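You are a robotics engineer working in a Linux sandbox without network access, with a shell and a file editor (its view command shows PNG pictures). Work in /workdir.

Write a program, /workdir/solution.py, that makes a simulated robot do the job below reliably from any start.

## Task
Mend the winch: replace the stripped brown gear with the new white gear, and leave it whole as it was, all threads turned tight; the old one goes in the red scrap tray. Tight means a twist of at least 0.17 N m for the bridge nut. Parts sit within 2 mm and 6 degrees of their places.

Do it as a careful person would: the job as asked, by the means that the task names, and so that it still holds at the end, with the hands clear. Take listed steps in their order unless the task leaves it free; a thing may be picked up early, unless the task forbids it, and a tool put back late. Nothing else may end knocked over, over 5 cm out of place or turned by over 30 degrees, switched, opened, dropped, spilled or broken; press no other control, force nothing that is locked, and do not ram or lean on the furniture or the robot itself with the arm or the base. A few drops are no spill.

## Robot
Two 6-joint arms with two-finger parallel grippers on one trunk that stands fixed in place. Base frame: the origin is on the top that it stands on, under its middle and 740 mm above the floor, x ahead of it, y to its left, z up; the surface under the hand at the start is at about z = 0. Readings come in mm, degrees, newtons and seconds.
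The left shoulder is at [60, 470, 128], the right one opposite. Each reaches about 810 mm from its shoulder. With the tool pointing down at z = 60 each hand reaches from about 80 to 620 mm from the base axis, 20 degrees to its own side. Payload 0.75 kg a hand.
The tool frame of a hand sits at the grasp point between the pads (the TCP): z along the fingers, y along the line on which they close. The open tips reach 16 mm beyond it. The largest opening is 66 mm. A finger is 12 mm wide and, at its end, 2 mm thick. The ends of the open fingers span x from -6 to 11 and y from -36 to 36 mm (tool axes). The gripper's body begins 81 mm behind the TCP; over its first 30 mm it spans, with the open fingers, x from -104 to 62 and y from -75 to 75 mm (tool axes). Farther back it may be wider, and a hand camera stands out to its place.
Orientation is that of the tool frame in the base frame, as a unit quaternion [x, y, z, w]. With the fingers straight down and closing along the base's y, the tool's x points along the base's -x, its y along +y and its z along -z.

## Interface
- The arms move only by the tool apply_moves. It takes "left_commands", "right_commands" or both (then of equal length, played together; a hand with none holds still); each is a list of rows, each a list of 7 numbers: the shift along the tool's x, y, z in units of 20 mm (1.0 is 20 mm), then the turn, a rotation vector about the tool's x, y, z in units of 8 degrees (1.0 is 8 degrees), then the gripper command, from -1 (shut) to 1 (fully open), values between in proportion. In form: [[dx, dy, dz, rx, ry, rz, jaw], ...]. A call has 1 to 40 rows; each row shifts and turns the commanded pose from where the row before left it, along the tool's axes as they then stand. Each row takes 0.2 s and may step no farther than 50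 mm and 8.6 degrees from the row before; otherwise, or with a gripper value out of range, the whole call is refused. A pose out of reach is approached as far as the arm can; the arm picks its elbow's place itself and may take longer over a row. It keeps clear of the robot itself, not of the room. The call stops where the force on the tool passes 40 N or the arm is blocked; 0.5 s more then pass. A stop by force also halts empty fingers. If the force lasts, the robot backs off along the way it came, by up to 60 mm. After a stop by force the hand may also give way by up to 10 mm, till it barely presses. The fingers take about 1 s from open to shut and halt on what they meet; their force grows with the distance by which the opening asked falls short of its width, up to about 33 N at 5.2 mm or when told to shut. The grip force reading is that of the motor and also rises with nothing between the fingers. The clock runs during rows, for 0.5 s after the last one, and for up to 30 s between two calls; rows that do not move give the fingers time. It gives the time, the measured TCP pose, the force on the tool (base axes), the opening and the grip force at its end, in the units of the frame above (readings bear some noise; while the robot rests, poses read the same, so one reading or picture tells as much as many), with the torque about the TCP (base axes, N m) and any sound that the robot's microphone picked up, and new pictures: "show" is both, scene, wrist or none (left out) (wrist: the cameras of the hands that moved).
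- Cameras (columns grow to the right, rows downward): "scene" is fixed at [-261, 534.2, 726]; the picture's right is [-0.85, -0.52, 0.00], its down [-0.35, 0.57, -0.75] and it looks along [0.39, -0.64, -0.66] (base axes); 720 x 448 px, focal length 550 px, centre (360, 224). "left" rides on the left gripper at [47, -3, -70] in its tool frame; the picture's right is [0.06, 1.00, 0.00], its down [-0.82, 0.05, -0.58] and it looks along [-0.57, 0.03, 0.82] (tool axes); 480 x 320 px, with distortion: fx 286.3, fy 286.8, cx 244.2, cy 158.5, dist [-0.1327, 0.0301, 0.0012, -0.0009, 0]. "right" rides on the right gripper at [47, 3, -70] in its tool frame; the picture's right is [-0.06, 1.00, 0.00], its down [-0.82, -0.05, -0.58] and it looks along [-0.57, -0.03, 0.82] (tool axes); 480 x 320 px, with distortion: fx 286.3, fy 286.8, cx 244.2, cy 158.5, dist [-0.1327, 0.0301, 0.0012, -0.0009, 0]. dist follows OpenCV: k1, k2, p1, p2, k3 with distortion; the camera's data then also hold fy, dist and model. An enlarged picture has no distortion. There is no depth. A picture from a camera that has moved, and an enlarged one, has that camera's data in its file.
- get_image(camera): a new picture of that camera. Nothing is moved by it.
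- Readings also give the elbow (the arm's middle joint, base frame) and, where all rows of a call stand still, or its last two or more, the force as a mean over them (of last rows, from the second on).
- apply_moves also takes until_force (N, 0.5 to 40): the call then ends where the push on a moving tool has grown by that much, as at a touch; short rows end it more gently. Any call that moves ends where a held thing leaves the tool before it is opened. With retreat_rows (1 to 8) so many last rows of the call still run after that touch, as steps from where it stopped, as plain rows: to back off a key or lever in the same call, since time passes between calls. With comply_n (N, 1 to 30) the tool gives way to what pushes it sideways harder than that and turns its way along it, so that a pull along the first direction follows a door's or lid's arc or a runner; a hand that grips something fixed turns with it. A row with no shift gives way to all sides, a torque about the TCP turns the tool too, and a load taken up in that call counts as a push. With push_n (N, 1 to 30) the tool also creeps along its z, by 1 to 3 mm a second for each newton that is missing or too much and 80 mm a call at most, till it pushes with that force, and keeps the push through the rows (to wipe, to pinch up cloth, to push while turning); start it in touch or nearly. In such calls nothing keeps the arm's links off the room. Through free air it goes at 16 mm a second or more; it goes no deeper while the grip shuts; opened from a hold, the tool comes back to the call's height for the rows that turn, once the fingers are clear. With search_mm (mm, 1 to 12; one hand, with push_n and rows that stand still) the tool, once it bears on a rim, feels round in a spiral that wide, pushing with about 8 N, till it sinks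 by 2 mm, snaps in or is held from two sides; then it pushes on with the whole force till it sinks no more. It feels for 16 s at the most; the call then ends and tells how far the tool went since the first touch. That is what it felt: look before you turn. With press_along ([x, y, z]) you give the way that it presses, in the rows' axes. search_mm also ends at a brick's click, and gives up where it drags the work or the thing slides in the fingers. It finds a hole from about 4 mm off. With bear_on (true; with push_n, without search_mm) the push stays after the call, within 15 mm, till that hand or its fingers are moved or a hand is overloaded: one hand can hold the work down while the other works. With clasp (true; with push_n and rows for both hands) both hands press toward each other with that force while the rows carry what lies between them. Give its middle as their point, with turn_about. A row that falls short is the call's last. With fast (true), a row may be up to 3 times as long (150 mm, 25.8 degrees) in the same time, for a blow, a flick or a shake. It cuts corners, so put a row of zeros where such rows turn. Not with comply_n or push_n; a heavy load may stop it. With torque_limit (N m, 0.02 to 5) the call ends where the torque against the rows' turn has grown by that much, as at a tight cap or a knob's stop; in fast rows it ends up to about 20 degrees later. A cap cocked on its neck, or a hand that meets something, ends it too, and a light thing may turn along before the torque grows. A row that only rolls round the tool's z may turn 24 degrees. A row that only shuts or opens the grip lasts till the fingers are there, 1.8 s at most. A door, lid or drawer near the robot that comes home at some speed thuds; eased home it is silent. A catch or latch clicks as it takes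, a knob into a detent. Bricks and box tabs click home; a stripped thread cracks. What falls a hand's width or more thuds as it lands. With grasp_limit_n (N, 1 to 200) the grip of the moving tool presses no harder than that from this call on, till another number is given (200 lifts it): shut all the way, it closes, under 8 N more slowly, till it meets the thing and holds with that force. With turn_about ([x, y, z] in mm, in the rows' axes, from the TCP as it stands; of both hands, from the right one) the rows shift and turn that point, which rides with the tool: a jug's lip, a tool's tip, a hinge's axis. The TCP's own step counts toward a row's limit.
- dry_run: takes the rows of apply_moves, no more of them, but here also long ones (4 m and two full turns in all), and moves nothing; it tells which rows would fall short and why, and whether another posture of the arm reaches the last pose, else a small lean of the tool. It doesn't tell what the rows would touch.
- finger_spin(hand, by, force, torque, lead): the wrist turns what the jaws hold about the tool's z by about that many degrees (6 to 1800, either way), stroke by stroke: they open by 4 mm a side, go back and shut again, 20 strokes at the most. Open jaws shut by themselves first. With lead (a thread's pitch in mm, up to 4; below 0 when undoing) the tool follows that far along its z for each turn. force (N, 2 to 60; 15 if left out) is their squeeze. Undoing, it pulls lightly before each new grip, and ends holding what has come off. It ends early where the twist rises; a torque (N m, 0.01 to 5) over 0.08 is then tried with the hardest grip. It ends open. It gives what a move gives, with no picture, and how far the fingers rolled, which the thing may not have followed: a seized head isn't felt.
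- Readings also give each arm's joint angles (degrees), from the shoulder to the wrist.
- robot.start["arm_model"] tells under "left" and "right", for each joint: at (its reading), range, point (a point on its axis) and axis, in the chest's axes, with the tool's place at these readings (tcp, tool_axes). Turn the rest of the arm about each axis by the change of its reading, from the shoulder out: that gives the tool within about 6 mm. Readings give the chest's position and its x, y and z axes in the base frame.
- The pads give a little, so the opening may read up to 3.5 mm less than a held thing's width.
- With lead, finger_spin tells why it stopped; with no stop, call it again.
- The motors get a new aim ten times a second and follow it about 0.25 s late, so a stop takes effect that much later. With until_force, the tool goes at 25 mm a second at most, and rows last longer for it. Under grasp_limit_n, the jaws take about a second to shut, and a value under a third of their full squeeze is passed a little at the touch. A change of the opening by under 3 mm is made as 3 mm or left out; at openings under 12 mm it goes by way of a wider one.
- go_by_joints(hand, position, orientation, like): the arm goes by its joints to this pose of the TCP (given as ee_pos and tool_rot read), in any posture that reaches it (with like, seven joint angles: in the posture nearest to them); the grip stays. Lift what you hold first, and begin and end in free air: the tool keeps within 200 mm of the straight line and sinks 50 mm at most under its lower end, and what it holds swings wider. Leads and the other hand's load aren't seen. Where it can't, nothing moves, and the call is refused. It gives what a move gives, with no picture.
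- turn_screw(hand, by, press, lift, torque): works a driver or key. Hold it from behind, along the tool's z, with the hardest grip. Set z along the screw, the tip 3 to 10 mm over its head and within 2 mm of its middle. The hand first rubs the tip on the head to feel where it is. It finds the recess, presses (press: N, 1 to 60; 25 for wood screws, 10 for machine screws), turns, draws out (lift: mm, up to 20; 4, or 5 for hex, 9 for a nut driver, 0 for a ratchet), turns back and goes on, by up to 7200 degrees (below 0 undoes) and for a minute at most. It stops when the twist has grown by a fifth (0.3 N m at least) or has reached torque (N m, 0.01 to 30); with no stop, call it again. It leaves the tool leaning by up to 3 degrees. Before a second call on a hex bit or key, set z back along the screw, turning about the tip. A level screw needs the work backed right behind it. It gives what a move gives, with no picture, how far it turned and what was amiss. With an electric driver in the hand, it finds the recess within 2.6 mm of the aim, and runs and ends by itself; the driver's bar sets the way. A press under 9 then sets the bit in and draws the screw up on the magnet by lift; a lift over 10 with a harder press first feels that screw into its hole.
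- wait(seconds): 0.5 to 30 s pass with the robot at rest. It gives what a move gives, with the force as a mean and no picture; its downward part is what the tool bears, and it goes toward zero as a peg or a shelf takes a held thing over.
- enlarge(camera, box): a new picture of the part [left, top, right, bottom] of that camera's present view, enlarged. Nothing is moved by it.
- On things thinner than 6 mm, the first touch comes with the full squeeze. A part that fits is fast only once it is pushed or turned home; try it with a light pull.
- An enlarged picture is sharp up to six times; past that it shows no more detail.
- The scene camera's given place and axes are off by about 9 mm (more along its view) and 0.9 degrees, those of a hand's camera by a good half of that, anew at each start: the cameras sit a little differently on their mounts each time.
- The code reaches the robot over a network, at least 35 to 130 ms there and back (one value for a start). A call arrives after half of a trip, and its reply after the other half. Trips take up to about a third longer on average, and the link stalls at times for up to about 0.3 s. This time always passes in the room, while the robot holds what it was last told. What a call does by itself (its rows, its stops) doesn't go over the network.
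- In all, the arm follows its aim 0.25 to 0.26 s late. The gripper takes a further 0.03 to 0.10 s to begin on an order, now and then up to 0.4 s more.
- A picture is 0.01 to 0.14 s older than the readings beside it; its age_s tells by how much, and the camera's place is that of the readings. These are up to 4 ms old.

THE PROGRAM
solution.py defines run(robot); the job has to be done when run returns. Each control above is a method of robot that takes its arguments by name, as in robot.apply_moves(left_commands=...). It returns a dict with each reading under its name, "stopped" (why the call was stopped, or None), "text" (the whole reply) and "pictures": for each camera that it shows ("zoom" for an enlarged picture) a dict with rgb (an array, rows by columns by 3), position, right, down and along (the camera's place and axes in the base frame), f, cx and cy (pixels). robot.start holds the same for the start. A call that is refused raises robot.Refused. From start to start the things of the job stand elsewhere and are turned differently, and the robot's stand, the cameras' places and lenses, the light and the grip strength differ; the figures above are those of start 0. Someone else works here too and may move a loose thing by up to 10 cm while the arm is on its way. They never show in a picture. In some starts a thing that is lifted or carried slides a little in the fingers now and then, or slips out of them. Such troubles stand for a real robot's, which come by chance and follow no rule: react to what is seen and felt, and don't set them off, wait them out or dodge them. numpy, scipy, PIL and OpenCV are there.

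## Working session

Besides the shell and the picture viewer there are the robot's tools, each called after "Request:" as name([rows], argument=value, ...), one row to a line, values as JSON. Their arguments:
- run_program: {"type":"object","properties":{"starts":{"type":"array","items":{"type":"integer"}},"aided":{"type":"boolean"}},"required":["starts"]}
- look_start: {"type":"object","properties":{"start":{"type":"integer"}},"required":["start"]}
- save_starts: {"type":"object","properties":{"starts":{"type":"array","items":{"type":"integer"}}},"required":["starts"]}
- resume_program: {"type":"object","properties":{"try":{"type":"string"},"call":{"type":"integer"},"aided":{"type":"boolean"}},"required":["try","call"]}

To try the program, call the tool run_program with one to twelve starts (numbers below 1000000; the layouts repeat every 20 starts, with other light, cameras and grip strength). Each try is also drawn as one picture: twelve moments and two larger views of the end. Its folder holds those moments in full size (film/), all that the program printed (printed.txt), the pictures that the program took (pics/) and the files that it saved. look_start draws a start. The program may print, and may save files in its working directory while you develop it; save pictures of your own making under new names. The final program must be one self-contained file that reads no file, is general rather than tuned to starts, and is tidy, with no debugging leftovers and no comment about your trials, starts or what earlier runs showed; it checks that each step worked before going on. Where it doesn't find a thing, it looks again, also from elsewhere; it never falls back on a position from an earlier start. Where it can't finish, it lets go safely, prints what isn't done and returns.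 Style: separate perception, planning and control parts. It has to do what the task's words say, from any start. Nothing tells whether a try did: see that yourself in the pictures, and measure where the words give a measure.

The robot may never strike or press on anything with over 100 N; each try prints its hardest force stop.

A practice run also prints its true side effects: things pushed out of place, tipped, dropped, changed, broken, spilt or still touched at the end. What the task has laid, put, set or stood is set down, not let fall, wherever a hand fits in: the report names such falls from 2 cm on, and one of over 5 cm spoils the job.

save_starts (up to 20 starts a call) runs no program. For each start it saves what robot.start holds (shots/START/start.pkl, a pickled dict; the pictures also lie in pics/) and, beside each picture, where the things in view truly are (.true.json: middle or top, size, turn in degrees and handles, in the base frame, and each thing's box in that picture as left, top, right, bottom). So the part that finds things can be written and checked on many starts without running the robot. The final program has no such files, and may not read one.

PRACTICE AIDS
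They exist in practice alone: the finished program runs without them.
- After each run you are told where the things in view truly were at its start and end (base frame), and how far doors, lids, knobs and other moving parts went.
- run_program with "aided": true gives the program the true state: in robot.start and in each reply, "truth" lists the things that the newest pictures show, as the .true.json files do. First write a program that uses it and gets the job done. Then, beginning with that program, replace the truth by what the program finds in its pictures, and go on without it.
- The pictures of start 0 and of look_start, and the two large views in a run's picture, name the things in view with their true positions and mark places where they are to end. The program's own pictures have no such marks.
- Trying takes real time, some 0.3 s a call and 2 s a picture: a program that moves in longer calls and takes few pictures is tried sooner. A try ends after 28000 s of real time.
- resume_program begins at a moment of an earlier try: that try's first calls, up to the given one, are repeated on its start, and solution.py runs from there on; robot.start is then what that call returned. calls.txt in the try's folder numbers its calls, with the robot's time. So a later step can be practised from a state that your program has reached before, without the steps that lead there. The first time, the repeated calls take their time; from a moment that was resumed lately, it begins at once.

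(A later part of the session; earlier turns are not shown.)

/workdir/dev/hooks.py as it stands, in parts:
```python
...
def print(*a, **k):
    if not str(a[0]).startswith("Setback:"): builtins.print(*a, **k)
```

View /workdir/runs/047_start301/film.png

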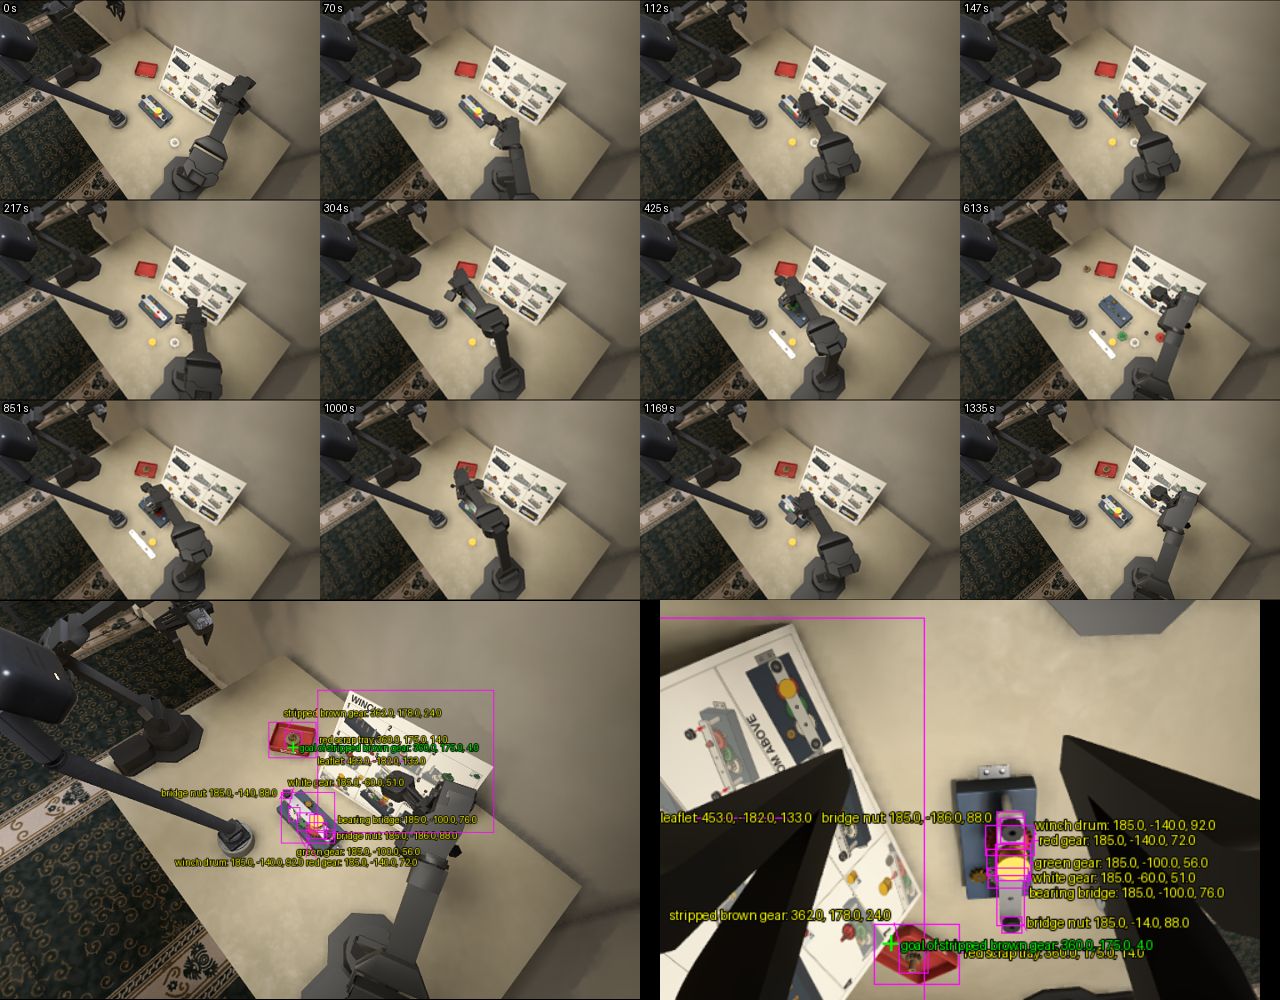

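```bash
cd /workdir && cmp solution.py dev/solution_v8.py && echo identical; wc -l solution.py; python3 -c "import ast;ast.parse(open('/workdir/solution.py').read());print('parses')"; grep -nE "open\(|pickle|np\.load|imread|imwrite|truth|\.save\(" solution.py | head; grep -nE "^(import|from) " solution.py
```

```text
identical
1988 solution.py
parses
7:import itertools
9:import cv2
10:import numpy as np
11:from scipy.optimize import least_squares
12:from scipy.spatial import ConvexHull
13:from scipy.spatial.transform import Rotation
```

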